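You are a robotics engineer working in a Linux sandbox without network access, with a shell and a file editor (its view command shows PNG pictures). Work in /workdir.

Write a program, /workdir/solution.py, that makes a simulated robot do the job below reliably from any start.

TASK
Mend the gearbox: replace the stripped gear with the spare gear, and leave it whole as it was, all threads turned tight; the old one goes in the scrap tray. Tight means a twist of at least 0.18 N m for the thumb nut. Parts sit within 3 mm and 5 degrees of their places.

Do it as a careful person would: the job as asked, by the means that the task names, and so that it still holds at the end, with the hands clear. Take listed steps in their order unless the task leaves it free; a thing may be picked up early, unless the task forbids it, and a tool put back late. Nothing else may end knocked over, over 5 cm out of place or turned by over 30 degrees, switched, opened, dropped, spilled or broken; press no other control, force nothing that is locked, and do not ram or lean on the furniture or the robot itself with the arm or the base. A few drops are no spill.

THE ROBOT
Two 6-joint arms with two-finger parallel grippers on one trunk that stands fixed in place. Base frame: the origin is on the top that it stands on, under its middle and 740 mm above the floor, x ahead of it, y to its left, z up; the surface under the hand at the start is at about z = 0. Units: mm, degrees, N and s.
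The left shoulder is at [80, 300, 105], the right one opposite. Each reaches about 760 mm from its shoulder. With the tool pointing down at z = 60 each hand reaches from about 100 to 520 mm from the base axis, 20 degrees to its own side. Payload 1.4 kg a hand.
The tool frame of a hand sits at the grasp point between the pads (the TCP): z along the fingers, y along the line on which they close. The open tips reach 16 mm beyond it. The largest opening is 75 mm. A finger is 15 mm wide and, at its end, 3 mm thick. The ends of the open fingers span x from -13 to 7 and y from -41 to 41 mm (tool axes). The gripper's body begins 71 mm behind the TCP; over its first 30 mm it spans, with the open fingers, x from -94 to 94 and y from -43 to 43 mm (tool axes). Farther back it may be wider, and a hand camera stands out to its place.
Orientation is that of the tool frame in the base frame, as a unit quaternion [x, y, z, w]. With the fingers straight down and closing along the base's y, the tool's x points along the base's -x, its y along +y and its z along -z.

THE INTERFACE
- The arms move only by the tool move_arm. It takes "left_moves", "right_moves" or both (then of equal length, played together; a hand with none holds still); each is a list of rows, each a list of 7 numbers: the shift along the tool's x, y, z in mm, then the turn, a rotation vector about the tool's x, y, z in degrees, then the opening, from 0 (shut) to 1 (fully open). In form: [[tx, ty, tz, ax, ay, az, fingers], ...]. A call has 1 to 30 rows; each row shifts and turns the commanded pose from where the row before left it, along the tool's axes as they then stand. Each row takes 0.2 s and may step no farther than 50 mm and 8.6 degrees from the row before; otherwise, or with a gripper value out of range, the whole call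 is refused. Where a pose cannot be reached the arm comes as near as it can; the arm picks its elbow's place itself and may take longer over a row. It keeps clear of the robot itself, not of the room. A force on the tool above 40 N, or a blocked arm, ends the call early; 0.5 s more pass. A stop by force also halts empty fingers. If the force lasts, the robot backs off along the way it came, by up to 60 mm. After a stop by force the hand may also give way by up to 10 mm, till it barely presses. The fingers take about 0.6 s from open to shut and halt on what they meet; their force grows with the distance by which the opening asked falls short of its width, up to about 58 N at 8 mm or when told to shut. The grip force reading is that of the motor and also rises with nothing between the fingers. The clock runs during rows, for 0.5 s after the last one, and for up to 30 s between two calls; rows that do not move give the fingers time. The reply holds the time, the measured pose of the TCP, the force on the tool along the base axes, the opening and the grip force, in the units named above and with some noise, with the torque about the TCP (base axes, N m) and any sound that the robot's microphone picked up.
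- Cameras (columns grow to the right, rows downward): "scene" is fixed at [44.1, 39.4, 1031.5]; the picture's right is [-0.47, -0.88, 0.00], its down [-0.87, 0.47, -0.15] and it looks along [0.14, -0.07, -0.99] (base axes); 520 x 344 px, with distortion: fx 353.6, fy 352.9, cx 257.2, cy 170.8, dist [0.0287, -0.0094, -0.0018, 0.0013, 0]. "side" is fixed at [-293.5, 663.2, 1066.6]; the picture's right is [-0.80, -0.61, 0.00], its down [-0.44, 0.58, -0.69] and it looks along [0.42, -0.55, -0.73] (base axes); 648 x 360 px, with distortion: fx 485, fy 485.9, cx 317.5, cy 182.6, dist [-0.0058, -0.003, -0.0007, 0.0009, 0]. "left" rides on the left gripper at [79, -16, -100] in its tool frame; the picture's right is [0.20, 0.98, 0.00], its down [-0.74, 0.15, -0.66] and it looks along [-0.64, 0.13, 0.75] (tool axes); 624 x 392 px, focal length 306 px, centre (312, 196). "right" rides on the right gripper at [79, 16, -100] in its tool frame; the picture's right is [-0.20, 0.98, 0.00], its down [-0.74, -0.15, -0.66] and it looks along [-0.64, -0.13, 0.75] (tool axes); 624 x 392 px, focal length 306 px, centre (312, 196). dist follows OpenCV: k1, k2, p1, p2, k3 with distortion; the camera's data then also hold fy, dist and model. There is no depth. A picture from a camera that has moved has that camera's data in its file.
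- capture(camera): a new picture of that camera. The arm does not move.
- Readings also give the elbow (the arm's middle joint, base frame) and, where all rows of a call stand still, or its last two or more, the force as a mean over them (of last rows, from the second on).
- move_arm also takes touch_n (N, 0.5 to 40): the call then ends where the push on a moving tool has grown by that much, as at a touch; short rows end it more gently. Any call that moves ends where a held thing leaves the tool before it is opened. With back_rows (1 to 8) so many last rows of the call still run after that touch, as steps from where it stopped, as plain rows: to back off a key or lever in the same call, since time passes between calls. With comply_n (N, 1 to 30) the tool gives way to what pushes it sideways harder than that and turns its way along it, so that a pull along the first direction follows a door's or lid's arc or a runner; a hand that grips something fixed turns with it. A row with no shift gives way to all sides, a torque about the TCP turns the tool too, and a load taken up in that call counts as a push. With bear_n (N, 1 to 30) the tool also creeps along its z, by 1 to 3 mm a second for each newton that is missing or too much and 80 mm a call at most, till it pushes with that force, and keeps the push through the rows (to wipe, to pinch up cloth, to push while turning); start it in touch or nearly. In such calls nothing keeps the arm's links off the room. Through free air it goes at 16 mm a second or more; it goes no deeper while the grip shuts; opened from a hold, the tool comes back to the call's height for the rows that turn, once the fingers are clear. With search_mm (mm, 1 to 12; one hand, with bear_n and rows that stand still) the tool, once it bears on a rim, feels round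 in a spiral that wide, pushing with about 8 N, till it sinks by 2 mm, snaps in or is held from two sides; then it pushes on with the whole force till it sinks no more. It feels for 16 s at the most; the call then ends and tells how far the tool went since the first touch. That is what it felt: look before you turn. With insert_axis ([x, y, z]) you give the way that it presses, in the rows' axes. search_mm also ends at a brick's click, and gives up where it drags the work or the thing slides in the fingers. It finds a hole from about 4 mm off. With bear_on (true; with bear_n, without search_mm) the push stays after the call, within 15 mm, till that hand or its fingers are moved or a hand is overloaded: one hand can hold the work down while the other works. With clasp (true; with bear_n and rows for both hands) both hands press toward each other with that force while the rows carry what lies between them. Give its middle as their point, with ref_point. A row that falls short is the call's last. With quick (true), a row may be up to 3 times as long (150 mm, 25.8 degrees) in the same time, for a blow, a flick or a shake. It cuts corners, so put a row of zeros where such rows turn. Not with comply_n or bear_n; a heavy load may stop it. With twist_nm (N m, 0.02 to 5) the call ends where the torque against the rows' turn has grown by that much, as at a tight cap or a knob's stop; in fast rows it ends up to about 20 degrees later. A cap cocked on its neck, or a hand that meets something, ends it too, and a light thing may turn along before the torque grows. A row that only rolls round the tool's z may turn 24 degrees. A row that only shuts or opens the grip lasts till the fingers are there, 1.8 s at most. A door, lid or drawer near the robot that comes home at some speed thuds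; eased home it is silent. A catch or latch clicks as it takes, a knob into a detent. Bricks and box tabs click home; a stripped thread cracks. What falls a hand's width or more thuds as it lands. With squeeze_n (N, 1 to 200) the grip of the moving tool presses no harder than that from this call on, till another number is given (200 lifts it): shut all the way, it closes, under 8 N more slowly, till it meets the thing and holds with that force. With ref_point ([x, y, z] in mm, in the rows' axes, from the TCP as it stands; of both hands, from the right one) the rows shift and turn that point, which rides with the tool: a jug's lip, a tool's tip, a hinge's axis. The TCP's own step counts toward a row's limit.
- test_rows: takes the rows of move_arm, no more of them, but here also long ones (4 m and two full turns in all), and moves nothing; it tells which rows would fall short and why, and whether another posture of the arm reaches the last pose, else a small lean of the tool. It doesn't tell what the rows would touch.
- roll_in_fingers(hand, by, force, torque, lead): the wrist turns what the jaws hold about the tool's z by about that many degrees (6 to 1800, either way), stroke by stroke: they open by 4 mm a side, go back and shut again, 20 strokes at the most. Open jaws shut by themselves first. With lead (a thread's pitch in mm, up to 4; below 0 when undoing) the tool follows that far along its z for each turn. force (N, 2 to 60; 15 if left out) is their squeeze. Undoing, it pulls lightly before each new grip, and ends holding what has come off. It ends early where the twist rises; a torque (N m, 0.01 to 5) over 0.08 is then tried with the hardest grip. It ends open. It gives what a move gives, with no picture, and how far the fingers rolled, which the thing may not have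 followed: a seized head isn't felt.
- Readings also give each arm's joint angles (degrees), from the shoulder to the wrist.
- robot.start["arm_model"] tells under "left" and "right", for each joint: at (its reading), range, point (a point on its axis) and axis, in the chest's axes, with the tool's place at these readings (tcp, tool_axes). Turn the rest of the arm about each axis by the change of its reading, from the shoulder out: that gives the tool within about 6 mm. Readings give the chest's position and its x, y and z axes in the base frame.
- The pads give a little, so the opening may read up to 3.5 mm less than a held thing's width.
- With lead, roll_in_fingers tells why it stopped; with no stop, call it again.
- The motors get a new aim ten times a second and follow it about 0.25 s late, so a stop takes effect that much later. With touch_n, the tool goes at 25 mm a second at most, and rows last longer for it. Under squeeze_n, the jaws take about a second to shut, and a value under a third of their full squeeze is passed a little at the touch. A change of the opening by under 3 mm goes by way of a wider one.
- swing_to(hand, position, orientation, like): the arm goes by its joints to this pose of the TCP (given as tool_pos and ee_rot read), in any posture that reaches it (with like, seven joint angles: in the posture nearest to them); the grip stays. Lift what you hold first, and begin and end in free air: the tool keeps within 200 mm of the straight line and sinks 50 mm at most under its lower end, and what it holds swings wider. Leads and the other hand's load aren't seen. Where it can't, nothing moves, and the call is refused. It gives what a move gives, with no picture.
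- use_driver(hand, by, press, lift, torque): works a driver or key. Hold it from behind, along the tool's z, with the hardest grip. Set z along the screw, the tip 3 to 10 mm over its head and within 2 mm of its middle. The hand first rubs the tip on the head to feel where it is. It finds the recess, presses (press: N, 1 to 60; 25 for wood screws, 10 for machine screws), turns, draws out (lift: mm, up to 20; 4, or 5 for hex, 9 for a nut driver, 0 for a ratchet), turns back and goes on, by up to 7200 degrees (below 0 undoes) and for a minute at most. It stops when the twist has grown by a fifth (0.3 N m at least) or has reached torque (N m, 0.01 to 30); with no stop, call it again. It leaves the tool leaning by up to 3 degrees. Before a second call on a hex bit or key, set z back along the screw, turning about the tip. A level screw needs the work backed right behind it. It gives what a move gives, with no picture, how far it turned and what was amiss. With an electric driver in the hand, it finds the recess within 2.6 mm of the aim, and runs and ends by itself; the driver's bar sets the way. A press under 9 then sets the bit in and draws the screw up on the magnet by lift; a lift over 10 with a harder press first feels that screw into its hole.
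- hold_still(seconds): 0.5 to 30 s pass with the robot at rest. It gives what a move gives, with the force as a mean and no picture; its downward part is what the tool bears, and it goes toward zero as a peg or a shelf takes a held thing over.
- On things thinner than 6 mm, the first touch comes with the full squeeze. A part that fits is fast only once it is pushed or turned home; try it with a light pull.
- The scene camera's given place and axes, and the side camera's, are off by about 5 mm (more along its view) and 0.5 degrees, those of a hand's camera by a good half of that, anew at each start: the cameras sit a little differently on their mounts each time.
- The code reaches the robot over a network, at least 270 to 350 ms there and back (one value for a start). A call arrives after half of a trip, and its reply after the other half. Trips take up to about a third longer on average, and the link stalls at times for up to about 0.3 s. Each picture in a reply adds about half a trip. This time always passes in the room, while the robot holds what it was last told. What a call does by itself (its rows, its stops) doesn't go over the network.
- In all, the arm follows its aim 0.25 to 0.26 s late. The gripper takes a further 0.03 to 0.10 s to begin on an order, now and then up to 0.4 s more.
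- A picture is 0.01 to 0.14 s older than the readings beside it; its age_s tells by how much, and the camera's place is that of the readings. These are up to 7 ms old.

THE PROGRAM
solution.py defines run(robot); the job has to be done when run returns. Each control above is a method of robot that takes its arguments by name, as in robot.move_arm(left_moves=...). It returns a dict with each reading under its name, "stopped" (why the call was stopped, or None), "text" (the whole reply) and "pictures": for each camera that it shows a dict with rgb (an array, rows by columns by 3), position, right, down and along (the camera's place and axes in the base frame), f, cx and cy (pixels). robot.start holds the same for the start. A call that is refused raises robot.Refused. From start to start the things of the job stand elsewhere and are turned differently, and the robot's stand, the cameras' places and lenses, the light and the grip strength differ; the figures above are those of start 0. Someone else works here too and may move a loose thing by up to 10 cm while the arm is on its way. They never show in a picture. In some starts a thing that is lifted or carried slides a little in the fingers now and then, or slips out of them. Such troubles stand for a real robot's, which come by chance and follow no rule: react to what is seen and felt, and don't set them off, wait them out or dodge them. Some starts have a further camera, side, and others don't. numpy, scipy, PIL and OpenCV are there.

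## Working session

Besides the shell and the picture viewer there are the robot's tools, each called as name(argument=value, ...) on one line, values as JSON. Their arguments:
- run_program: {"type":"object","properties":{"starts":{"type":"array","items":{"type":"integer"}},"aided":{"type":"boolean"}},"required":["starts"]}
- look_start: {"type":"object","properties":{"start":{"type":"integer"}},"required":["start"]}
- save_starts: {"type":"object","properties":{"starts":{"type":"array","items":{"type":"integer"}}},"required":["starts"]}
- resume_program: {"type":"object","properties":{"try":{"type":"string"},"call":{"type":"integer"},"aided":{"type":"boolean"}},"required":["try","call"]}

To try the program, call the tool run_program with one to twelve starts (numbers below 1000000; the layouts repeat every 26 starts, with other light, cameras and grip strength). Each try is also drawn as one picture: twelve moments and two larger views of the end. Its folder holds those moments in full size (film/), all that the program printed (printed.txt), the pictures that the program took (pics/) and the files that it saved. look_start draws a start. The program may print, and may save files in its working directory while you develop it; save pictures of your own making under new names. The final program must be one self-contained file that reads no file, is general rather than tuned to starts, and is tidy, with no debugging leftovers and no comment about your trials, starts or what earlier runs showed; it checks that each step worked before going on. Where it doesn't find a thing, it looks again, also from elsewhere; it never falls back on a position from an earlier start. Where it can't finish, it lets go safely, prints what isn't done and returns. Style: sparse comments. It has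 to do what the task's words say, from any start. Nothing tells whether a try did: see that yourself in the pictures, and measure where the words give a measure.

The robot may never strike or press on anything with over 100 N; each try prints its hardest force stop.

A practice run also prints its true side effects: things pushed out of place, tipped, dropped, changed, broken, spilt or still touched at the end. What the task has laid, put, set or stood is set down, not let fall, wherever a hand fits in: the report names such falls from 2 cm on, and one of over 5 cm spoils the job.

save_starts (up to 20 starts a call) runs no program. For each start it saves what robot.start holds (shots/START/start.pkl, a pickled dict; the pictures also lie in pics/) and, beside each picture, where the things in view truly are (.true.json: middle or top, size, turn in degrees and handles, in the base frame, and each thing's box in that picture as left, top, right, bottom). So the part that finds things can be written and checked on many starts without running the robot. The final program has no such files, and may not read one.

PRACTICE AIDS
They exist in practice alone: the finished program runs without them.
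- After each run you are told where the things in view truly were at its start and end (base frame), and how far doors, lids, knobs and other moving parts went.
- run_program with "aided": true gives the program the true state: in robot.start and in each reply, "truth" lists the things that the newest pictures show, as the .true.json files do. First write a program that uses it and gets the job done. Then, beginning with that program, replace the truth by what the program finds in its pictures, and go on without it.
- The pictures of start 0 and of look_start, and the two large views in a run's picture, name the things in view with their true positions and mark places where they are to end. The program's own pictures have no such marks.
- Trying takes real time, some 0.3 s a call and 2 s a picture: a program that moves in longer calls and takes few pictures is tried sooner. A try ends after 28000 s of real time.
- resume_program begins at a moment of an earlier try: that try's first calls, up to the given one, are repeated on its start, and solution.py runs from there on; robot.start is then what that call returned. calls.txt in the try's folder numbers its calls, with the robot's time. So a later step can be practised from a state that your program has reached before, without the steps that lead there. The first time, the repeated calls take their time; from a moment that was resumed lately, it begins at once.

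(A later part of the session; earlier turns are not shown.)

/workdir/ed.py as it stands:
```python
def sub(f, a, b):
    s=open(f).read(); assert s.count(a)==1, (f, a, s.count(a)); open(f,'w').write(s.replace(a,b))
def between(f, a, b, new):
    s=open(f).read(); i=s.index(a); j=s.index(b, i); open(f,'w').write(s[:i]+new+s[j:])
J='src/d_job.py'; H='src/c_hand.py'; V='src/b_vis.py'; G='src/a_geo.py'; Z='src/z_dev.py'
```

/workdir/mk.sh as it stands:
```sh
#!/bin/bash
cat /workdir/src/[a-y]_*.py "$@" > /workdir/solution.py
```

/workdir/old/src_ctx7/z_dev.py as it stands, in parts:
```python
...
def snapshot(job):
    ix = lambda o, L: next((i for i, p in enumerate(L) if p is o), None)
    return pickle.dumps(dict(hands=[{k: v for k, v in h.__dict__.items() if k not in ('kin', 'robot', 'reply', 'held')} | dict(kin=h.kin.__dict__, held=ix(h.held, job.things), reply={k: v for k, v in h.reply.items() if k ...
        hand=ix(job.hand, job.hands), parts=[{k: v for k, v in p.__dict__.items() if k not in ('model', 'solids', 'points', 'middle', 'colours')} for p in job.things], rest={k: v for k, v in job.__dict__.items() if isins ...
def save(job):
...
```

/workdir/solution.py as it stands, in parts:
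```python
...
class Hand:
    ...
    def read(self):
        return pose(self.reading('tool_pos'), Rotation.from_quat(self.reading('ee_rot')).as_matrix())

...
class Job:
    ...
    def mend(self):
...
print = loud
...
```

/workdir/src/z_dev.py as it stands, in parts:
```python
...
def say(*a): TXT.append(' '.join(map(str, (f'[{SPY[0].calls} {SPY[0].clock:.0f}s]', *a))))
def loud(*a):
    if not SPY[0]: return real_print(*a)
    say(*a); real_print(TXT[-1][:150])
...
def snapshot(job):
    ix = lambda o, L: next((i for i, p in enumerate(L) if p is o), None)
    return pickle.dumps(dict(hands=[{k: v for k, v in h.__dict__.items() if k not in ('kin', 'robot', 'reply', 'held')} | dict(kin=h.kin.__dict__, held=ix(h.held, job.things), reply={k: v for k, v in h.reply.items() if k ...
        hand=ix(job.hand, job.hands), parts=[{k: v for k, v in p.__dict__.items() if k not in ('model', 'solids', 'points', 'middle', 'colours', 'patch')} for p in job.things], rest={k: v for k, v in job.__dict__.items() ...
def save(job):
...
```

run_program(starts=[42,43,44,45,46,48,49,50,51,52], aided=true)

```text
start 42: the program crashed; ended at 39 s after 16 calls; force stops 0; side effects: none; picture: runs/044_start42/film.png
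truly, at the start (base frame, mm): output gear middle [259.0, 75.0, 66.0], turned -135.0 degrees; spare gear middle [199.0, 149.0, 14.0], turned 127.0 degrees; bearing plate middle [278.0, 94.0, 87.0], turned -135.0 degrees; thumb nut middle [329.0, 145.0, 92.0], turned -135.0 degrees; thumb nut middle [227.0, 43.0, 92.0], turned -135.0 degrees; stripped gear middle [285.0, 102.0, 66.0], turned -135.0 degrees; scrap top [332.0, 321.0, 4.0], turned -106.0 degrees; scrap tray middle [332.0, 321.0, 14.0], turned -106.0 degrees; box of circlips middle [292.0, -415.0, 37.0], turned -137.0 degrees; box of motor brushes middle [202.0, -517.0, 37.0], turned -132.0 degrees; gearbox leaflet middle [519.0, 13.0, 133.0], turned -125.0 degrees
truly, at the end (base frame, mm): output gear middle [259.0, 75.0, 66.0], turned -135.0 degrees; spare gear middle [199.0, 149.0, 14.0], turned 127.0 degrees; bearing plate middle [278.0, 94.0, 87.0], turned -135.0 degrees; thumb nut middle [329.0, 145.0, 92.0], turned -135.0 degrees; thumb nut middle [227.0, 43.0, 92.0], turned -135.0 degrees; stripped gear middle [285.0, 102.0, 66.0], turned -135.0 degrees; scrap top [332.0, 321.0, 4.0], turned -106.0 degrees; box of motor brushes middle [202.0, -517.0, 37.0], turned -132.0 degrees; box of circlips middle [292.0, -415.0, 37.0], turned -137.0 degrees; gearbox leaflet middle [519.0, 13.0, 133.0], turned -125.0 degrees; scrap tray middle [332.0, 321.0, 14.0], turned -106.0 degrees
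Traceback (most recent call last):
  File "solution.py", line 2014, in run
    _run(robot)
    ~~~~^^^^^^^
  File "solution.py", line 1962, in run
    try: job.mend(); loud('end')
         ~~~~~~~~^^
  File "solution.py", line 1841, in mend
    self.survey()
    ~~~~~~~~~~~^^
  File "solution.py", line 1908, in g
    r = f(self, *a, **k); s = SPY[0] and show(self, r, *a, **k)
  File "solution.py", line 1010, in survey
    self.find(thing)
    ~~~~~~~~~^^^^^^^
  File "solution.py", line 1907, in g
    if before and SPY[0]: before(self, *a, **k)
                          ~~~~~~^^^^^^^^^^^^^^^
  File "solution.py", line 1937, in before
    def before(s, *a, **k): save(s); say('==', label, *[p.name for p in a if isinstance(p, Thing)])
                            ~~~~^^^
  File "solution.py", line 1933, in save
    import zlib; STATES[SPY[0].calls] = zlib.compress(snapshot(job))
                                                      ~~~~~~~~^^^^^
  File "solution.py", line 1915, in snapshot
    return pickle.dumps(dict(hands=[{k: v for k, v in h.__dict__.items() if k not in ('kin', 'robot', 'reply', 'held')} | dict(kin=h.kin.__dict__, held=ix(h.held, job.things), reply={k: v for k, v in h.reply.items() if k != 'pictures'}) for h in job.hands],
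           ~~~~~~~~~~~~^^^^^^^^^^^^^^^^^^^^^^^^^^^^^^^^^^^^^^^^^^^^^^^^^^^^^^^^^^^^^^^^^^^^^^^^^^^^^^^^^^^^^^^^^^^^^^^^^^^^^^^^^^^^^^^^^^^^^^^^^^^^^^^^^^^^^^^^^^^^^^^^^^^^^^^^^^^^^^^^^^^^^^^^^^^^^^^^^^^^^^^^^^^^^^^^^^^^^^^^^^^^^^^^^^^^^^^^^^^^^^^^^^^^^^^^^^
_pickle.PicklingError: Can't pickle <class '<run_path>.Patch'>: import of module '<run_path>' failed

start 43: the program crashed; ended at 43 s after 18 calls; force stops 0; side effects: none; picture: runs/044_start43/film.png
truly, at the start (base frame, mm): output gear middle [349.0, -236.0, 66.0], turned -45.0 degrees; spare gear middle [252.0, -463.0, 14.0], turned 101.0 degrees; bearing plate middle [330.0, -217.0, 87.0], turned -45.0 degrees; thumb nut middle [279.0, -166.0, 92.0], turned -45.0 degrees; thumb nut middle [381.0, -268.0, 92.0], turned -45.0 degrees; stripped gear middle [323.0, -210.0, 66.0], turned -45.0 degrees; scrap top [165.0, -100.0, 4.0], turned -128.0 degrees; gearbox leaflet middle [437.0, 28.0, 133.0], turned -54.0 degrees; scrap tray middle [165.0, -100.0, 14.0], turned -128.0 degrees
truly, at the end (base frame, mm): output gear middle [349.0, -236.0, 66.0], turned -45.0 degrees; spare gear middle [252.0, -463.0, 14.0], turned 101.0 degrees; bearing plate middle [330.0, -217.0, 87.0], turned -45.0 degrees; thumb nut middle [279.0, -166.0, 92.0], turned -45.0 degrees; thumb nut middle [381.0, -268.0, 92.0], turned -45.0 degrees; stripped gear middle [323.0, -210.0, 66.0], turned -45.0 degrees; scrap top [165.0, -100.0, 4.0], turned -128.0 degrees; scrap tray middle [165.0, -100.0, 14.0], turned -128.0 degrees; gearbox leaflet middle [437.0, 28.0, 133.0], turned -54.0 degrees
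Traceback (most recent call last):
  File "solution.py", line 2014, in run
    _run(robot)
    ~~~~^^^^^^^
  File "solution.py", line 1962, in run
    try: job.mend(); loud('end')
         ~~~~~~~~^^
  File "solution.py", line 1841, in mend
    self.survey()
    ~~~~~~~~~~~^^
  File "solution.py", line 1908, in g
    r = f(self, *a, **k); s = SPY[0] and show(self, r, *a, **k)
  File "solution.py", line 1010, in survey
    self.find(thing)
    ~~~~~~~~~^^^^^^^
  File "solution.py", line 1907, in g
    if before and SPY[0]: before(self, *a, **k)
                          ~~~~~~^^^^^^^^^^^^^^^
  File "solution.py", line 1937, in before
    def before(s, *a, **k): save(s); say('==', label, *[p.name for p in a if isinstance(p, Thing)])
                            ~~~~^^^
  File "solution.py", line 1933, in save
    import zlib; STATES[SPY[0].calls] = zlib.compress(snapshot(job))
                                                      ~~~~~~~~^^^^^
  File "solution.py", line 1915, in snapshot
    return pickle.dumps(dict(hands=[{k: v for k, v in h.__dict__.items() if k not in ('kin', 'robot', 'reply', 'held')} | dict(kin=h.kin.__dict__, held=ix(h.held, job.things), reply={k: v for k, v in h.reply.items() if k != 'pictures'}) for h in job.hands],
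           ~~~~~~~~~~~~^^^^^^^^^^^^^^^^^^^^^^^^^^^^^^^^^^^^^^^^^^^^^^^^^^^^^^^^^^^^^^^^^^^^^^^^^^^^^^^^^^^^^^^^^^^^^^^^^^^^^^^^^^^^^^^^^^^^^^^^^^^^^^^^^^^^^^^^^^^^^^^^^^^^^^^^^^^^^^^^^^^^^^^^^^^^^^^^^^^^^^^^^^^^^^^^^^^^^^^^^^^^^^^^^^^^^^^^^^^^^^^^^^^^^^^^^^
_pickle.PicklingError: Can't pickle <class '<run_path>.Patch'>: import of module '<run_path>' failed

start 44: the program crashed; ended at 42 s after 16 calls; force stops 0; side effects: none; picture: runs/044_start44/film.png
truly, at the start (base frame, mm): motor pinion middle [380.0, 196.0, 61.0], turned -135.0 degrees; output gear middle [329.0, 146.0, 66.0], turned -135.0 degrees; spare gear middle [245.0, 4.0, 14.0], turned 32.0 degrees; bearing plate middle [349.0, 165.0, 87.0], turned -135.0 degrees; thumb nut middle [400.0, 216.0, 92.0], turned -135.0 degrees; thumb nut middle [298.0, 114.0, 92.0], turned -135.0 degrees; stripped gear middle [356.0, 172.0, 66.0], turned -135.0 degrees; scrap top [449.0, 378.0, 4.0], turned -98.0 degrees; scrap tray middle [449.0, 378.0, 14.0], turned -98.0 degrees; box of circlips middle [362.0, -345.0, 37.0], turned -137.0 degrees; gearbox leaflet middle [513.0, -3.0, 133.0], turned -137.0 degrees; box of motor brushes middle [273.0, -446.0, 37.0], turned -132.0 degrees
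truly, at the end (base frame, mm): output gear middle [329.0, 146.0, 66.0], turned -135.0 degrees; spare gear middle [245.0, 4.0, 14.0], turned 32.0 degrees; bearing plate middle [349.0, 165.0, 87.0], turned -135.0 degrees; thumb nut middle [400.0, 216.0, 92.0], turned -135.0 degrees; thumb nut middle [298.0, 114.0, 92.0], turned -135.0 degrees; stripped gear middle [356.0, 172.0, 66.0], turned -135.0 degrees; scrap top [449.0, 378.0, 4.0], turned -98.0 degrees; box of motor brushes middle [273.0, -446.0, 37.0], turned -132.0 degrees; scrap tray middle [449.0, 378.0, 14.0], turned -98.0 degrees; gearbox leaflet middle [512.0, -3.0, 133.0], turned -137.0 degrees; box of circlips middle [362.0, -345.0, 37.0], turned -137.0 degrees
Traceback (most recent call last):
  File "solution.py", line 2014, in run
    _run(robot)
    ~~~~^^^^^^^
  File "solution.py", line 1962, in run
    try: job.mend(); loud('end')
         ~~~~~~~~^^
  File "solution.py", line 1841, in mend
    self.survey()
    ~~~~~~~~~~~^^
  File "solution.py", line 1908, in g
    r = f(self, *a, **k); s = SPY[0] and show(self, r, *a, **k)
  File "solution.py", line 1010, in survey
    self.find(thing)
    ~~~~~~~~~^^^^^^^
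  File "solution.py", line 1907, in g
    if before and SPY[0]: before(self, *a, **k)
                          ~~~~~~^^^^^^^^^^^^^^^
  File "solution.py", line 1937, in before
    def before(s, *a, **k): save(s); say('==', label, *[p.name for p in a if isinstance(p, Thing)])
                            ~~~~^^^
  File "solution.py", line 1933, in save
    import zlib; STATES[SPY[0].calls] = zlib.compress(snapshot(job))
                                                      ~~~~~~~~^^^^^
  File "solution.py", line 1915, in snapshot
    return pickle.dumps(dict(hands=[{k: v for k, v in h.__dict__.items() if k not in ('kin', 'robot', 'reply', 'held')} | dict(kin=h.kin.__dict__, held=ix(h.held, job.things), reply={k: v for k, v in h.reply.items() if k != 'pictures'}) for h in job.hands],
           ~~~~~~~~~~~~^^^^^^^^^^^^^^^^^^^^^^^^^^^^^^^^^^^^^^^^^^^^^^^^^^^^^^^^^^^^^^^^^^^^^^^^^^^^^^^^^^^^^^^^^^^^^^^^^^^^^^^^^^^^^^^^^^^^^^^^^^^^^^^^^^^^^^^^^^^^^^^^^^^^^^^^^^^^^^^^^^^^^^^^^^^^^^^^^^^^^^^^^^^^^^^^^^^^^^^^^^^^^^^^^^^^^^^^^^^^^^^^^^^^^^^^^^
_pickle.PicklingError: Can't pickle <class '<run_path>.Patch'>: import of module '<run_path>' failed

start 45: the program crashed; ended at 40 s after 16 calls; force stops 0; side effects: none; picture: runs/044_start45/film.png
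truly, at the start (base frame, mm): motor pinion middle [330.0, -193.0, 61.0], turned -90.0 degrees; output gear middle [330.0, -264.0, 66.0], turned -90.0 degrees; spare gear middle [414.0, -256.0, 14.0], turned -7.0 degrees; bearing plate middle [330.0, -237.0, 87.0], turned -90.0 degrees; thumb nut middle [330.0, -165.0, 92.0], turned -90.0 degrees; thumb nut middle [330.0, -309.0, 92.0], turned -90.0 degrees; stripped gear middle [330.0, -226.0, 66.0], turned -90.0 degrees; scrap top [177.0, -84.0, 4.0], turned -94.0 degrees; gearbox leaflet middle [562.0, -233.0, 133.0], turned -90.0 degrees; cross screwdriver middle [440.0, 599.0, 101.0], turned -90.0 degrees; scrap tray middle [177.0, -84.0, 14.0], turned -94.0 degrees; tool block middle [440.0, 640.0, 35.0], turned -90.0 degrees; way bar (green end pushed in: it drives in; red: o middle [434.0, 682.0, 108.0], slid to 5.0 (shut -5.0, open 5.0); electric cross screwdriver middle [439.0, 682.0, 159.0], turned -90.0 degrees; box of circlips middle [700.0, -588.0, 37.0], turned -92.0 degrees
truly, at the end (base frame, mm): motor pinion middle [330.0, -193.0, 61.0], turned -90.0 degrees; output gear middle [330.0, -264.0, 66.0], turned -90.0 degrees; spare gear middle [414.0, -256.0, 14.0], turned -7.0 degrees; bearing plate middle [330.0, -237.0, 87.0], turned -90.0 degrees; thumb nut middle [330.0, -165.0, 92.0], turned -90.0 degrees; thumb nut middle [330.0, -309.0, 92.0], turned -90.0 degrees; stripped gear middle [330.0, -226.0, 66.0], turned -90.0 degrees; scrap top [177.0, -84.0, 4.0], turned -94.0 degrees; scrap tray middle [177.0, -84.0, 14.0], turned -94.0 degrees; gearbox leaflet middle [562.0, -233.0, 133.0], turned -90.0 degrees; cross screwdriver middle [440.0, 599.0, 101.0], turned -90.0 degrees; tool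 block middle [440.0, 640.0, 35.0], turned -90.0 degrees; way bar (green end pushed in: it drives in; red: o middle [434.0, 682.0, 108.0], slid to 5.0 (shut -5.0, open 5.0); electric cross screwdriver middle [439.0, 682.0, 159.0], turned -90.0 degrees
truly, parts that move: way bar (green end pushed in: it drives in; red: o slides from -5 (shut) to 5 (open) mm: 5 at the start, 5 to 5 on the way, 5 at the end
Traceback (most recent call last):
  File "solution.py", line 2014, in run
    _run(robot)
    ~~~~^^^^^^^
  File "solution.py", line 1962, in run
    try: job.mend(); loud('end')
         ~~~~~~~~^^
  File "solution.py", line 1841, in mend
    self.survey()
    ~~~~~~~~~~~^^
  File "solution.py", line 1908, in g
    r = f(self, *a, **k); s = SPY[0] and show(self, r, *a, **k)
  File "solution.py", line 1010, in survey
    self.find(thing)
    ~~~~~~~~~^^^^^^^
  File "solution.py", line 1907, in g
    if before and SPY[0]: before(self, *a, **k)
                          ~~~~~~^^^^^^^^^^^^^^^
  File "solution.py", line 1937, in before
    def before(s, *a, **k): save(s); say('==', label, *[p.name for p in a if isinstance(p, Thing)])
                            ~~~~^^^
  File "solution.py", line 1933, in save
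    import zlib; STATES[SPY[0].calls] = zlib.compress(snapshot(job))
                                                      ~~~~~~~~^^^^^
  File "solution.py", line 1915, in snapshot
    return pickle.dumps(dict(hands=[{k: v for k, v in h.__dict__.items() if k not in ('kin', 'robot', 'reply', 'held')} | dict(kin=h.kin.__dict__, held=ix(h.held, job.things), reply={k: v for k, v in h.reply.items() if k != 'pictures'}) for h in job.hands],
           ~~~~~~~~~~~~^^^^^^^^^^^^^^^^^^^^^^^^^^^^^^^^^^^^^^^^^^^^^^^^^^^^^^^^^^^^^^^^^^^^^^^^^^^^^^^^^^^^^^^^^^^^^^^^^^^^^^^^^^^^^^^^^^^^^^^^^^^^^^^^^^^^^^^^^^^^^^^^^^^^^^^^^^^^^^^^^^^^^^^^^^^^^^^^^^^^^^^^^^^^^^^^^^^^^^^^^^^^^^^^^^^^^^^^^^^^^^^^^^^^^^^^^^
_pickle.PicklingError: Can't pickle <class '<run_path>.Patch'>: import of module '<run_path>' failed

start 46: the program crashed; ended at 40 s after 16 calls; force stops 0; side effects: none; picture: runs/044_start46/film.png
truly, at the start (base frame, mm): output gear middle [330.0, -114.0, 66.0], turned -90.0 degrees; spare gear middle [291.0, -277.0, 14.0], turned 115.0 degrees; bearing plate middle [330.0, -87.0, 87.0], turned -90.0 degrees; thumb nut middle [330.0, -15.0, 92.0], turned -90.0 degrees; thumb nut middle [330.0, -159.0, 92.0], turned -90.0 degrees; stripped gear middle [330.0, -76.0, 66.0], turned -90.0 degrees; scrap top [333.0, 186.0, 4.0], turned -102.0 degrees; scrap tray middle [333.0, 186.0, 14.0], turned -102.0 degrees; gearbox leaflet middle [568.0, 38.0, 133.0], turned -95.0 degrees; box of circlips middle [700.0, -438.0, 37.0], turned -92.0 degrees; box of motor brushes middle [708.0, -573.0, 37.0], turned -87.0 degrees
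truly, at the end (base frame, mm): output gear middle [330.0, -114.0, 66.0], turned -90.0 degrees; spare gear middle [291.0, -277.0, 14.0], turned 115.0 degrees; bearing plate middle [330.0, -87.0, 87.0], turned -90.0 degrees; thumb nut middle [330.0, -15.0, 92.0], turned -90.0 degrees; thumb nut middle [330.0, -159.0, 92.0], turned -90.0 degrees; stripped gear middle [330.0, -76.0, 66.0], turned -90.0 degrees; scrap top [333.0, 186.0, 4.0], turned -102.0 degrees; gearbox leaflet middle [568.0, 38.0, 133.0], turned -95.0 degrees; scrap tray middle [333.0, 186.0, 14.0], turned -102.0 degrees
Traceback (most recent call last):
  File "solution.py", line 2014, in run
    _run(robot)
    ~~~~^^^^^^^
  File "solution.py", line 1962, in run
    try: job.mend(); loud('end')
         ~~~~~~~~^^
  File "solution.py", line 1841, in mend
    self.survey()
    ~~~~~~~~~~~^^
  File "solution.py", line 1908, in g
    r = f(self, *a, **k); s = SPY[0] and show(self, r, *a, **k)
  File "solution.py", line 1010, in survey
    self.find(thing)
    ~~~~~~~~~^^^^^^^
  File "solution.py", line 1907, in g
    if before and SPY[0]: before(self, *a, **k)
                          ~~~~~~^^^^^^^^^^^^^^^
  File "solution.py", line 1937, in before
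    def before(s, *a, **k): save(s); say('==', label, *[p.name for p in a if isinstance(p, Thing)])
                            ~~~~^^^
  File "solution.py", line 1933, in save
    import zlib; STATES[SPY[0].calls] = zlib.compress(snapshot(job))
                                                      ~~~~~~~~^^^^^
  File "solution.py", line 1915, in snapshot
    return pickle.dumps(dict(hands=[{k: v for k, v in h.__dict__.items() if k not in ('kin', 'robot', 'reply', 'held')} | dict(kin=h.kin.__dict__, held=ix(h.held, job.things), reply={k: v for k, v in h.reply.items() if k != 'pictures'}) for h in job.hands],
           ~~~~~~~~~~~~^^^^^^^^^^^^^^^^^^^^^^^^^^^^^^^^^^^^^^^^^^^^^^^^^^^^^^^^^^^^^^^^^^^^^^^^^^^^^^^^^^^^^^^^^^^^^^^^^^^^^^^^^^^^^^^^^^^^^^^^^^^^^^^^^^^^^^^^^^^^^^^^^^^^^^^^^^^^^^^^^^^^^^^^^^^^^^^^^^^^^^^^^^^^^^^^^^^^^^^^^^^^^^^^^^^^^^^^^^^^^^^^^^^^^^^^^^
_pickle.PicklingError: Can't pickle <class '<run_path>.Patch'>: import of module '<run_path>' failed

start 48: the program crashed; ended at 40 s after 16 calls; force stops 0; side effects: none; picture: runs/044_start48/film.png
truly, at the start (base frame, mm): motor pinion middle [380.0, 196.0, 61.0], turned -135.0 degrees; output gear middle [329.0, 146.0, 66.0], turned -135.0 degrees; spare gear middle [40.0, 118.0, 14.0], turned -109.0 degrees; bearing plate middle [349.0, 165.0, 87.0], turned -135.0 degrees; thumb nut middle [400.0, 216.0, 92.0], turned -135.0 degrees; thumb nut middle [298.0, 114.0, 92.0], turned -135.0 degrees; stripped gear middle [356.0, 172.0, 66.0], turned -135.0 degrees; scrap top [484.0, 282.0, 4.0], turned -36.0 degrees; scrap tray middle [484.0, 282.0, 14.0], turned -36.0 degrees; box of circlips middle [362.0, -345.0, 37.0], turned -137.0 degrees; box of motor brushes middle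 [273.0, -446.0, 37.0], turned -132.0 degrees; gearbox leaflet middle [596.0, 31.0, 133.0], turned -138.0 degrees
truly, at the end (base frame, mm): output gear middle [329.0, 146.0, 66.0], turned -135.0 degrees; spare gear middle [40.0, 118.0, 14.0], turned -109.0 degrees; bearing plate middle [349.0, 165.0, 87.0], turned -135.0 degrees; thumb nut middle [400.0, 216.0, 92.0], turned -135.0 degrees; thumb nut middle [298.0, 114.0, 92.0], turned -135.0 degrees; stripped gear middle [356.0, 172.0, 66.0], turned -135.0 degrees; scrap top [484.0, 282.0, 4.0], turned -36.0 degrees; scrap tray middle [484.0, 282.0, 14.0], turned -36.0 degrees; box of motor brushes middle [273.0, -446.0, 37.0], turned -132.0 degrees; gearbox leaflet middle [596.0, 31.0, 133.0], turned -138.0 degrees; box of circlips middle [362.0, -345.0, 37.0], turned -137.0 degrees
Traceback (most recent call last):
  File "solution.py", line 2014, in run
    _run(robot)
    ~~~~^^^^^^^
  File "solution.py", line 1962, in run
    try: job.mend(); loud('end')
         ~~~~~~~~^^
  File "solution.py", line 1841, in mend
    self.survey()
    ~~~~~~~~~~~^^
  File "solution.py", line 1908, in g
    r = f(self, *a, **k); s = SPY[0] and show(self, r, *a, **k)
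  File "solution.py", line 1010, in survey
    self.find(thing)
    ~~~~~~~~~^^^^^^^
  File "solution.py", line 1907, in g
    if before and SPY[0]: before(self, *a, **k)
                          ~~~~~~^^^^^^^^^^^^^^^
  File "solution.py", line 1937, in before
    def before(s, *a, **k): save(s); say('==', label, *[p.name for p in a if isinstance(p, Thing)])
                            ~~~~^^^
  File "solution.py", line 1933, in save
    import zlib; STATES[SPY[0].calls] = zlib.compress(snapshot(job))
                                                      ~~~~~~~~^^^^^
  File "solution.py", line 1915, in snapshot
    return pickle.dumps(dict(hands=[{k: v for k, v in h.__dict__.items() if k not in ('kin', 'robot', 'reply', 'held')} | dict(kin=h.kin.__dict__, held=ix(h.held, job.things), reply={k: v for k, v in h.reply.items() if k != 'pictures'}) for h in job.hands],
           ~~~~~~~~~~~~^^^^^^^^^^^^^^^^^^^^^^^^^^^^^^^^^^^^^^^^^^^^^^^^^^^^^^^^^^^^^^^^^^^^^^^^^^^^^^^^^^^^^^^^^^^^^^^^^^^^^^^^^^^^^^^^^^^^^^^^^^^^^^^^^^^^^^^^^^^^^^^^^^^^^^^^^^^^^^^^^^^^^^^^^^^^^^^^^^^^^^^^^^^^^^^^^^^^^^^^^^^^^^^^^^^^^^^^^^^^^^^^^^^^^^^^^^
_pickle.PicklingError: Can't pickle <class '<run_path>.Patch'>: import of module '<run_path>' failed

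start 49: the program crashed; ended at 41 s after 16 calls; force stops 0; side effects: none; picture: runs/044_start49/film.png
truly, at the start (base frame, mm): motor pinion middle [280.0, -43.0, 61.0], turned -90.0 degrees; output gear middle [280.0, -114.0, 66.0], turned -90.0 degrees; spare gear middle [229.0, -389.0, 14.0], turned -134.0 degrees; bearing plate middle [280.0, -87.0, 87.0], turned -90.0 degrees; thumb nut middle [280.0, -15.0, 92.0], turned -90.0 degrees; thumb nut middle [280.0, -159.0, 92.0], turned -90.0 degrees; stripped gear middle [280.0, -76.0, 66.0], turned -90.0 degrees; scrap top [293.0, 200.0, 4.0], turned -104.0 degrees; scrap tray middle [293.0, 200.0, 14.0], turned -104.0 degrees; box of circlips middle [650.0, -438.0, 37.0], turned -92.0 degrees; gearbox leaflet middle [559.0, 13.0, 133.0], turned -102.0 degrees; box of motor brushes middle [658.0, -573.0, 37.0], turned -87.0 degrees
truly, at the end (base frame, mm): motor pinion middle [280.0, -43.0, 61.0], turned -90.0 degrees; output gear middle [280.0, -114.0, 66.0], turned -90.0 degrees; spare gear middle [229.0, -389.0, 14.0], turned -134.0 degrees; bearing plate middle [280.0, -87.0, 87.0], turned -90.0 degrees; thumb nut middle [280.0, -15.0, 92.0], turned -90.0 degrees; stripped gear middle [280.0, -76.0, 66.0], turned -90.0 degrees; scrap top [293.0, 200.0, 4.0], turned -104.0 degrees; scrap tray middle [293.0, 200.0, 14.0], turned -104.0 degrees; gearbox leaflet middle [559.0, 13.0, 133.0], turned -102.0 degrees; cross screwdriver middle [390.0, 749.0, 101.0], turned -90.0 degrees; track roller middle [210.0, 830.0, 12.0], turned -90.0 degrees
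Traceback (most recent call last):
  File "solution.py", line 2014, in run
    _run(robot)
    ~~~~^^^^^^^
  File "solution.py", line 1962, in run
    try: job.mend(); loud('end')
         ~~~~~~~~^^
  File "solution.py", line 1841, in mend
    self.survey()
    ~~~~~~~~~~~^^
  File "solution.py", line 1908, in g
    r = f(self, *a, **k); s = SPY[0] and show(self, r, *a, **k)
  File "solution.py", line 1010, in survey
    self.find(thing)
    ~~~~~~~~~^^^^^^^
  File "solution.py", line 1907, in g
    if before and SPY[0]: before(self, *a, **k)
                          ~~~~~~^^^^^^^^^^^^^^^
  File "solution.py", line 1937, in before
    def before(s, *a, **k): save(s); say('==', label, *[p.name for p in a if isinstance(p, Thing)])
                            ~~~~^^^
  File "solution.py", line 1933, in save
    import zlib; STATES[SPY[0].calls] = zlib.compress(snapshot(job))
                                                      ~~~~~~~~^^^^^
  File "solution.py", line 1915, in snapshot
    return pickle.dumps(dict(hands=[{k: v for k, v in h.__dict__.items() if k not in ('kin', 'robot', 'reply', 'held')} | dict(kin=h.kin.__dict__, held=ix(h.held, job.things), reply={k: v for k, v in h.reply.items() if k != 'pictures'}) for h in job.hands],
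           ~~~~~~~~~~~~^^^^^^^^^^^^^^^^^^^^^^^^^^^^^^^^^^^^^^^^^^^^^^^^^^^^^^^^^^^^^^^^^^^^^^^^^^^^^^^^^^^^^^^^^^^^^^^^^^^^^^^^^^^^^^^^^^^^^^^^^^^^^^^^^^^^^^^^^^^^^^^^^^^^^^^^^^^^^^^^^^^^^^^^^^^^^^^^^^^^^^^^^^^^^^^^^^^^^^^^^^^^^^^^^^^^^^^^^^^^^^^^^^^^^^^^^^
_pickle.PicklingError: Can't pickle <class '<run_path>.Patch'>: import of module '<run_path>' failed

start 50: the program crashed; ended at 40 s after 16 calls; force stops 0; side effects: none; picture: runs/044_start50/film.png
truly, at the start (base frame, mm): output gear middle [280.0, -114.0, 66.0], turned -90.0 degrees; spare gear middle [273.0, -277.0, 14.0], turned 140.0 degrees; bearing plate middle [280.0, -87.0, 87.0], turned -90.0 degrees; thumb nut middle [280.0, -15.0, 92.0], turned -90.0 degrees; thumb nut middle [280.0, -159.0, 92.0], turned -90.0 degrees; stripped gear middle [280.0, -76.0, 66.0], turned -90.0 degrees; scrap top [375.0, 194.0, 4.0], turned -67.0 degrees; scrap tray middle [375.0, 194.0, 14.0], turned -67.0 degrees; gearbox leaflet middle [618.0, -113.0, 133.0], turned -90.0 degrees; box of circlips middle [650.0, -438.0, 37.0], turned -92.0 degrees; box of motor brushes middle [658.0, -573.0, 37.0], turned -87.0 degrees
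truly, at the end (base frame, mm): output gear middle [280.0, -114.0, 66.0], turned -90.0 degrees; spare gear middle [273.0, -277.0, 14.0], turned 140.0 degrees; bearing plate middle [280.0, -87.0, 87.0], turned -90.0 degrees; thumb nut middle [280.0, -15.0, 92.0], turned -90.0 degrees; thumb nut middle [280.0, -159.0, 92.0], turned -90.0 degrees; stripped gear middle [280.0, -76.0, 66.0], turned -90.0 degrees; scrap top [375.0, 194.0, 4.0], turned -67.0 degrees; scrap tray middle [375.0, 194.0, 14.0], turned -67.0 degrees; gearbox leaflet middle [618.0, -113.0, 133.0], turned -90.0 degrees
Traceback (most recent call last):
  File "solution.py", line 2014, in run
    _run(robot)
    ~~~~^^^^^^^
  File "solution.py", line 1962, in run
    try: job.mend(); loud('end')
         ~~~~~~~~^^
  File "solution.py", line 1841, in mend
    self.survey()
    ~~~~~~~~~~~^^
  File "solution.py", line 1908, in g
    r = f(self, *a, **k); s = SPY[0] and show(self, r, *a, **k)
  File "solution.py", line 1010, in survey
    self.find(thing)
    ~~~~~~~~~^^^^^^^
  File "solution.py", line 1907, in g
    if before and SPY[0]: before(self, *a, **k)
                          ~~~~~~^^^^^^^^^^^^^^^
  File "solution.py", line 1937, in before
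    def before(s, *a, **k): save(s); say('==', label, *[p.name for p in a if isinstance(p, Thing)])
                            ~~~~^^^
  File "solution.py", line 1933, in save
    import zlib; STATES[SPY[0].calls] = zlib.compress(snapshot(job))
                                                      ~~~~~~~~^^^^^
  File "solution.py", line 1915, in snapshot
    return pickle.dumps(dict(hands=[{k: v for k, v in h.__dict__.items() if k not in ('kin', 'robot', 'reply', 'held')} | dict(kin=h.kin.__dict__, held=ix(h.held, job.things), reply={k: v for k, v in h.reply.items() if k != 'pictures'}) for h in job.hands],
           ~~~~~~~~~~~~^^^^^^^^^^^^^^^^^^^^^^^^^^^^^^^^^^^^^^^^^^^^^^^^^^^^^^^^^^^^^^^^^^^^^^^^^^^^^^^^^^^^^^^^^^^^^^^^^^^^^^^^^^^^^^^^^^^^^^^^^^^^^^^^^^^^^^^^^^^^^^^^^^^^^^^^^^^^^^^^^^^^^^^^^^^^^^^^^^^^^^^^^^^^^^^^^^^^^^^^^^^^^^^^^^^^^^^^^^^^^^^^^^^^^^^^^^
_pickle.PicklingError: Can't pickle <class '<run_path>.Patch'>: import of module '<run_path>' failed

start 51: the program crashed; ended at 39 s after 16 calls; force stops 0; side effects: none; picture: runs/044_start51/film.png
truly, at the start (base frame, mm): output gear middle [349.0, -166.0, 66.0], turned -45.0 degrees; spare gear middle [195.0, -342.0, 14.0], turned -116.0 degrees; bearing plate middle [330.0, -146.0, 87.0], turned -45.0 degrees; thumb nut middle [279.0, -95.0, 92.0], turned -45.0 degrees; thumb nut middle [381.0, -197.0, 92.0], turned -45.0 degrees; stripped gear middle [323.0, -139.0, 66.0], turned -45.0 degrees; scrap top [169.0, -10.0, 4.0], turned -21.0 degrees; gearbox leaflet middle [441.0, 31.0, 133.0], turned -55.0 degrees; scrap tray middle [169.0, -10.0, 14.0], turned -21.0 degrees
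truly, at the end (base frame, mm): output gear middle [349.0, -166.0, 66.0], turned -45.0 degrees; spare gear middle [195.0, -342.0, 14.0], turned -116.0 degrees; bearing plate middle [330.0, -146.0, 87.0], turned -45.0 degrees; thumb nut middle [279.0, -95.0, 92.0], turned -45.0 degrees; thumb nut middle [381.0, -197.0, 92.0], turned -45.0 degrees; stripped gear middle [323.0, -139.0, 66.0], turned -45.0 degrees; scrap top [169.0, -10.0, 4.0], turned -21.0 degrees; gearbox leaflet middle [441.0, 31.0, 133.0], turned -55.0 degrees; scrap tray middle [169.0, -10.0, 14.0], turned -21.0 degrees; cross screwdriver middle [-183.0, 522.0, 101.0], turned -45.0 degrees; tool block middle [-212.0, 552.0, 35.0], turned -45.0 degrees; electric cross screwdriver middle [-243.0, 581.0, 159.0], turned -45.0 degrees; way bar (green end pushed in: it drives in; red: o middle [-246.0, 577.0, 108.0], slid to 5.0 (shut -5.0, open 5.0)
truly, parts that move: way bar (green end pushed in: it drives in; red: o slides from -5 (shut) to 5 (open) mm: 5 at the start, 5 to 5 on the way, 5 at the end
Traceback (most recent call last):
  File "solution.py", line 2014, in run
    _run(robot)
    ~~~~^^^^^^^
  File "solution.py", line 1962, in run
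    try: job.mend(); loud('end')
         ~~~~~~~~^^
  File "solution.py", line 1841, in mend
    self.survey()
    ~~~~~~~~~~~^^
  File "solution.py", line 1908, in g
    r = f(self, *a, **k); s = SPY[0] and show(self, r, *a, **k)
  File "solution.py", line 1010, in survey
    self.find(thing)
    ~~~~~~~~~^^^^^^^
  File "solution.py", line 1907, in g
    if before and SPY[0]: before(self, *a, **k)
                          ~~~~~~^^^^^^^^^^^^^^^
  File "solution.py", line 1937, in before
    def before(s, *a, **k): save(s); say('==', label, *[p.name for p in a if isinstance(p, Thing)])
                            ~~~~^^^
  File "solution.py", line 1933, in save
    import zlib; STATES[SPY[0].calls] = zlib.compress(snapshot(job))
                                                      ~~~~~~~~^^^^^
  File "solution.py", line 1915, in snapshot
    return pickle.dumps(dict(hands=[{k: v for k, v in h.__dict__.items() if k not in ('kin', 'robot', 'reply', 'held')} | dict(kin=h.kin.__dict__, held=ix(h.held, job.things), reply={k: v for k, v in h.reply.items() if k != 'pictures'}) for h in job.hands],
           ~~~~~~~~~~~~^^^^^^^^^^^^^^^^^^^^^^^^^^^^^^^^^^^^^^^^^^^^^^^^^^^^^^^^^^^^^^^^^^^^^^^^^^^^^^^^^^^^^^^^^^^^^^^^^^^^^^^^^^^^^^^^^^^^^^^^^^^^^^^^^^^^^^^^^^^^^^^^^^^^^^^^^^^^^^^^^^^^^^^^^^^^^^^^^^^^^^^^^^^^^^^^^^^^^^^^^^^^^^^^^^^^^^^^^^^^^^^^^^^^^^^^^^
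_pickle.PicklingError: Can't pickle <class '<run_path>.Patch'>: import of module '<run_path>' failed

start 52: the program crashed; ended at 40 s after 16 calls; force stops 0; side effects: none; picture: runs/044_start52/film.png
truly, at the start (base frame, mm): motor pinion middle [280.0, -93.0, 61.0], turned -90.0 degrees; output gear middle [280.0, -164.0, 66.0], turned -90.0 degrees; spare gear middle [268.0, -291.0, 14.0], turned 103.0 degrees; bearing plate middle [280.0, -137.0, 87.0], turned -90.0 degrees; thumb nut middle [280.0, -65.0, 92.0], turned -90.0 degrees; thumb nut middle [280.0, -209.0, 92.0], turned -90.0 degrees; stripped gear middle [280.0, -126.0, 66.0], turned -90.0 degrees; scrap top [145.0, 133.0, 4.0], turned -123.0 degrees; gearbox leaflet middle [520.0, -37.0, 133.0], turned -83.0 degrees; scrap tray middle [145.0, 133.0, 14.0], turned -123.0 degrees; box of circlips middle [650.0, -488.0, 37.0], turned -92.0 degrees; cross screwdriver middle [390.0, 699.0, 101.0], turned -90.0 degrees; box of motor brushes middle [658.0, -623.0, 37.0], turned -87.0 degrees
truly, at the end (base frame, mm): motor pinion middle [280.0, -93.0, 61.0], turned -90.0 degrees; output gear middle [280.0, -164.0, 66.0], turned -90.0 degrees; spare gear middle [268.0, -291.0, 14.0], turned 103.0 degrees; bearing plate middle [280.0, -137.0, 87.0], turned -90.0 degrees; thumb nut middle [280.0, -65.0, 92.0], turned -90.0 degrees; thumb nut middle [280.0, -209.0, 92.0], turned -90.0 degrees; stripped gear middle [280.0, -126.0, 66.0], turned -90.0 degrees; scrap top [145.0, 133.0, 4.0], turned -123.0 degrees; gearbox leaflet middle [520.0, -37.0, 133.0], turned -83.0 degrees; scrap tray middle [145.0, 133.0, 14.0], turned -123.0 degrees; cross screwdriver middle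 [390.0, 699.0, 101.0], turned -90.0 degrees; track roller middle [275.0, 785.0, 12.0], turned -90.0 degrees; tool block middle [390.0, 740.0, 35.0], turned -90.0 degrees
Traceback (most recent call last):
  File "solution.py", line 2014, in run
    _run(robot)
    ~~~~^^^^^^^
  File "solution.py", line 1962, in run
    try: job.mend(); loud('end')
         ~~~~~~~~^^
  File "solution.py", line 1841, in mend
    self.survey()
    ~~~~~~~~~~~^^
  File "solution.py", line 1908, in g
    r = f(self, *a, **k); s = SPY[0] and show(self, r, *a, **k)
  File "solution.py", line 1010, in survey
    self.find(thing)
    ~~~~~~~~~^^^^^^^
  File "solution.py", line 1907, in g
    if before and SPY[0]: before(self, *a, **k)
                          ~~~~~~^^^^^^^^^^^^^^^
  File "solution.py", line 1937, in before
    def before(s, *a, **k): save(s); say('==', label, *[p.name for p in a if isinstance(p, Thing)])
                            ~~~~^^^
  File "solution.py", line 1933, in save
    import zlib; STATES[SPY[0].calls] = zlib.compress(snapshot(job))
                                                      ~~~~~~~~^^^^^
  File "solution.py", line 1915, in snapshot
    return pickle.dumps(dict(hands=[{k: v for k, v in h.__dict__.items() if k not in ('kin', 'robot', 'reply', 'held')} | dict(kin=h.kin.__dict__, held=ix(h.held, job.things), reply={k: v for k, v in h.reply.items() if k != 'pictures'}) for h in job.hands],
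           ~~~~~~~~~~~~^^^^^^^^^^^^^^^^^^^^^^^^^^^^^^^^^^^^^^^^^^^^^^^^^^^^^^^^^^^^^^^^^^^^^^^^^^^^^^^^^^^^^^^^^^^^^^^^^^^^^^^^^^^^^^^^^^^^^^^^^^^^^^^^^^^^^^^^^^^^^^^^^^^^^^^^^^^^^^^^^^^^^^^^^^^^^^^^^^^^^^^^^^^^^^^^^^^^^^^^^^^^^^^^^^^^^^^^^^^^^^^^^^^^^^^^^^
_pickle.PicklingError: Can't pickle <class '<run_path>.Patch'>: import of module '<run_path>' failed
```

```bash
cd /workdir; python - <<'E'
from ed import *
sub(Z, "if k not in ('model', 'solids', 'points', 'middle', 'colours')}", "if k not in ('model', 'solids', 'points', 'middle', 'colours', 'patch')}")
sub(Z, """    try: job.mend(); loud('end')
""", """    try: job.mend(); loud('end')
    except Exception as e: loud('CRASH', repr(e), [(f.name, f.lineno) for f in traceback.extract_tb(e.__traceback__)][-3:]); say(traceback.format_exc())
""")
E
./mk.sh src/z_dev.py src/zz_drop.py; python -c "import ast; ast.parse(open('solution.py').read())"
```

```text
(no output)
```

run_program(starts=[42,43], aided=true)

```text
start 42: the program ran to its end; ended at 1437 s after 757 calls; force stops 0; side effects: none; picture: runs/045_start42/film.png
truly, at the start (base frame, mm): output gear middle [259.0, 75.0, 66.0], turned -135.0 degrees; spare gear middle [199.0, 149.0, 14.0], turned 127.0 degrees; bearing plate middle [278.0, 94.0, 87.0], turned -135.0 degrees; thumb nut middle [329.0, 145.0, 92.0], turned -135.0 degrees; thumb nut middle [227.0, 43.0, 92.0], turned -135.0 degrees; stripped gear middle [285.0, 102.0, 66.0], turned -135.0 degrees; scrap top [332.0, 321.0, 4.0], turned -106.0 degrees; scrap tray middle [332.0, 321.0, 14.0], turned -106.0 degrees; box of circlips middle [292.0, -415.0, 37.0], turned -137.0 degrees; box of motor brushes middle [202.0, -517.0, 37.0], turned -132.0 degrees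; gearbox leaflet middle [519.0, 13.0, 133.0], turned -125.0 degrees
truly, at the end (base frame, mm): motor pinion middle [309.0, 125.0, 61.0], turned -139.0 degrees; output gear middle [259.0, 75.0, 66.0], turned -135.0 degrees; spare gear middle [286.0, 102.0, 66.0], turned -87.0 degrees; bearing plate middle [278.0, 94.0, 87.0], turned -135.0 degrees; thumb nut middle [329.0, 145.0, 91.0], turned -174.0 degrees; thumb nut middle [227.0, 43.0, 91.0], turned 121.0 degrees; stripped gear middle [334.0, 326.0, 18.0], turned -85.0 degrees; scrap top [332.0, 324.0, 4.0], turned -108.0 degrees; box of circlips middle [292.0, -415.0, 37.0], turned -137.0 degrees; box of motor brushes middle [202.0, -517.0, 37.0], turned -132.0 degrees; scrap tray middle [332.0, 324.0, 14.0], turned -108.0 degrees
[79 178s] DROP thumb nut [-131    2   93] -> [-136    1    7] 0
[79 178s] the thumb nut slipped out of the fingers; trying again
[149 329s]   !! ['heard: thud']
[151 332s] DROP thumb nut [112  -5  96] -> [191   5   7] 180
[151 332s] the thumb nut slipped out of the fingers; trying again
[270 551s] the spare gear is no longer where it was seen; trying again
[308 619s] DROP spare gear [-11  -2  94] -> [-36 124  14] 180
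[308 619s] the spare gear slipped out of the fingers; trying again
[445 884s]   !! ['heard: thud']
[447 887s] DROP spare gear [-3 -4 94] -> [ -48 -156   14] 0
[447 887s] the spare gear slipped out of the fingers; trying again
[525 1023s] the bearing plate slipped out of the fingers; trying again
[554 1070s] DROP bearing plate [-12   0 103] -> [14  6 87] 0
[554 1070s] the bearing plate slipped out of the fingers; trying again
[757 1437s] end

start 43: the program ran to its end; ended at 904 s after 384 calls; force stops 0; side effects: none; picture: runs/045_start43/film.png
truly, at the start (base frame, mm): output gear middle [349.0, -236.0, 66.0], turned -45.0 degrees; spare gear middle [252.0, -463.0, 14.0], turned 101.0 degrees; bearing plate middle [330.0, -217.0, 87.0], turned -45.0 degrees; thumb nut middle [279.0, -166.0, 92.0], turned -45.0 degrees; thumb nut middle [381.0, -268.0, 92.0], turned -45.0 degrees; stripped gear middle [323.0, -210.0, 66.0], turned -45.0 degrees; scrap top [165.0, -100.0, 4.0], turned -128.0 degrees; gearbox leaflet middle [437.0, 28.0, 133.0], turned -54.0 degrees; scrap tray middle [165.0, -100.0, 14.0], turned -128.0 degrees
truly, at the end (base frame, mm): output gear middle [349.0, -236.0, 66.0], turned -45.0 degrees; spare gear middle [252.0, -463.0, 14.0], turned 101.0 degrees; bearing plate middle [330.0, -217.0, 87.0], turned -45.0 degrees; thumb nut middle [-111.0, 62.0, 12.0], turned -135.0 degrees; thumb nut middle [381.0, -268.0, 92.0], turned -45.0 degrees; stripped gear middle [323.0, -210.0, 66.0], turned -45.0 degrees; scrap top [165.0, -100.0, 4.0], turned -128.0 degrees; scrap tray middle [165.0, -100.0, 14.0], turned -128.0 degrees
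[89 192s] DROP thumb nut [-56 -25 104] -> [-518 -109   12] 87
[89 192s] the thumb nut slipped out of the fingers; trying again
[112 245s] the thumb nut was not found; trying again
[139 310s] the thumb nut was not found; trying again
[166 375s] the thumb nut was not found; trying again
[193 440s] the thumb nut was not found; trying again
[220 505s] the thumb nut was not found; trying again
[247 570s] the thumb nut was not found; trying again
[274 634s] the thumb nut was not found; trying again
[301 699s] the thumb nut was not found; trying again
[328 764s] the thumb nut was not found; trying again
[355 829s] the thumb nut was not found; trying again
[382 894s] the thumb nut was not found; giving up
[382 894s] Stopped: the thumb nut could not be handled. Not done: take off a thumb nut, take off a thumb nut, lift off the bearing plate, scrap the st
[384 904s] end
```

```bash
cd /workdir && cat mk.sh && ./mk.sh && wc solution.py && python -c "import ast,sys; ast.parse(open('solution.py').read()); print('ok')" && grep -n "open(\|pickle\|truth" solution.py | head; ls src; ls runs | tail -5
```

```text
#!/bin/bash
cat /workdir/src/[a-y]_*.py "$@" > /workdir/solution.py
 1870 11396 94848 solution.py
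ok
a_geo.py
b_vis.py
c_hand.py
d_job.py
z_dev.py
zz_drop.py
zz_t.py
044_start50
044_start51
044_start52
045_start42
045_start43
```

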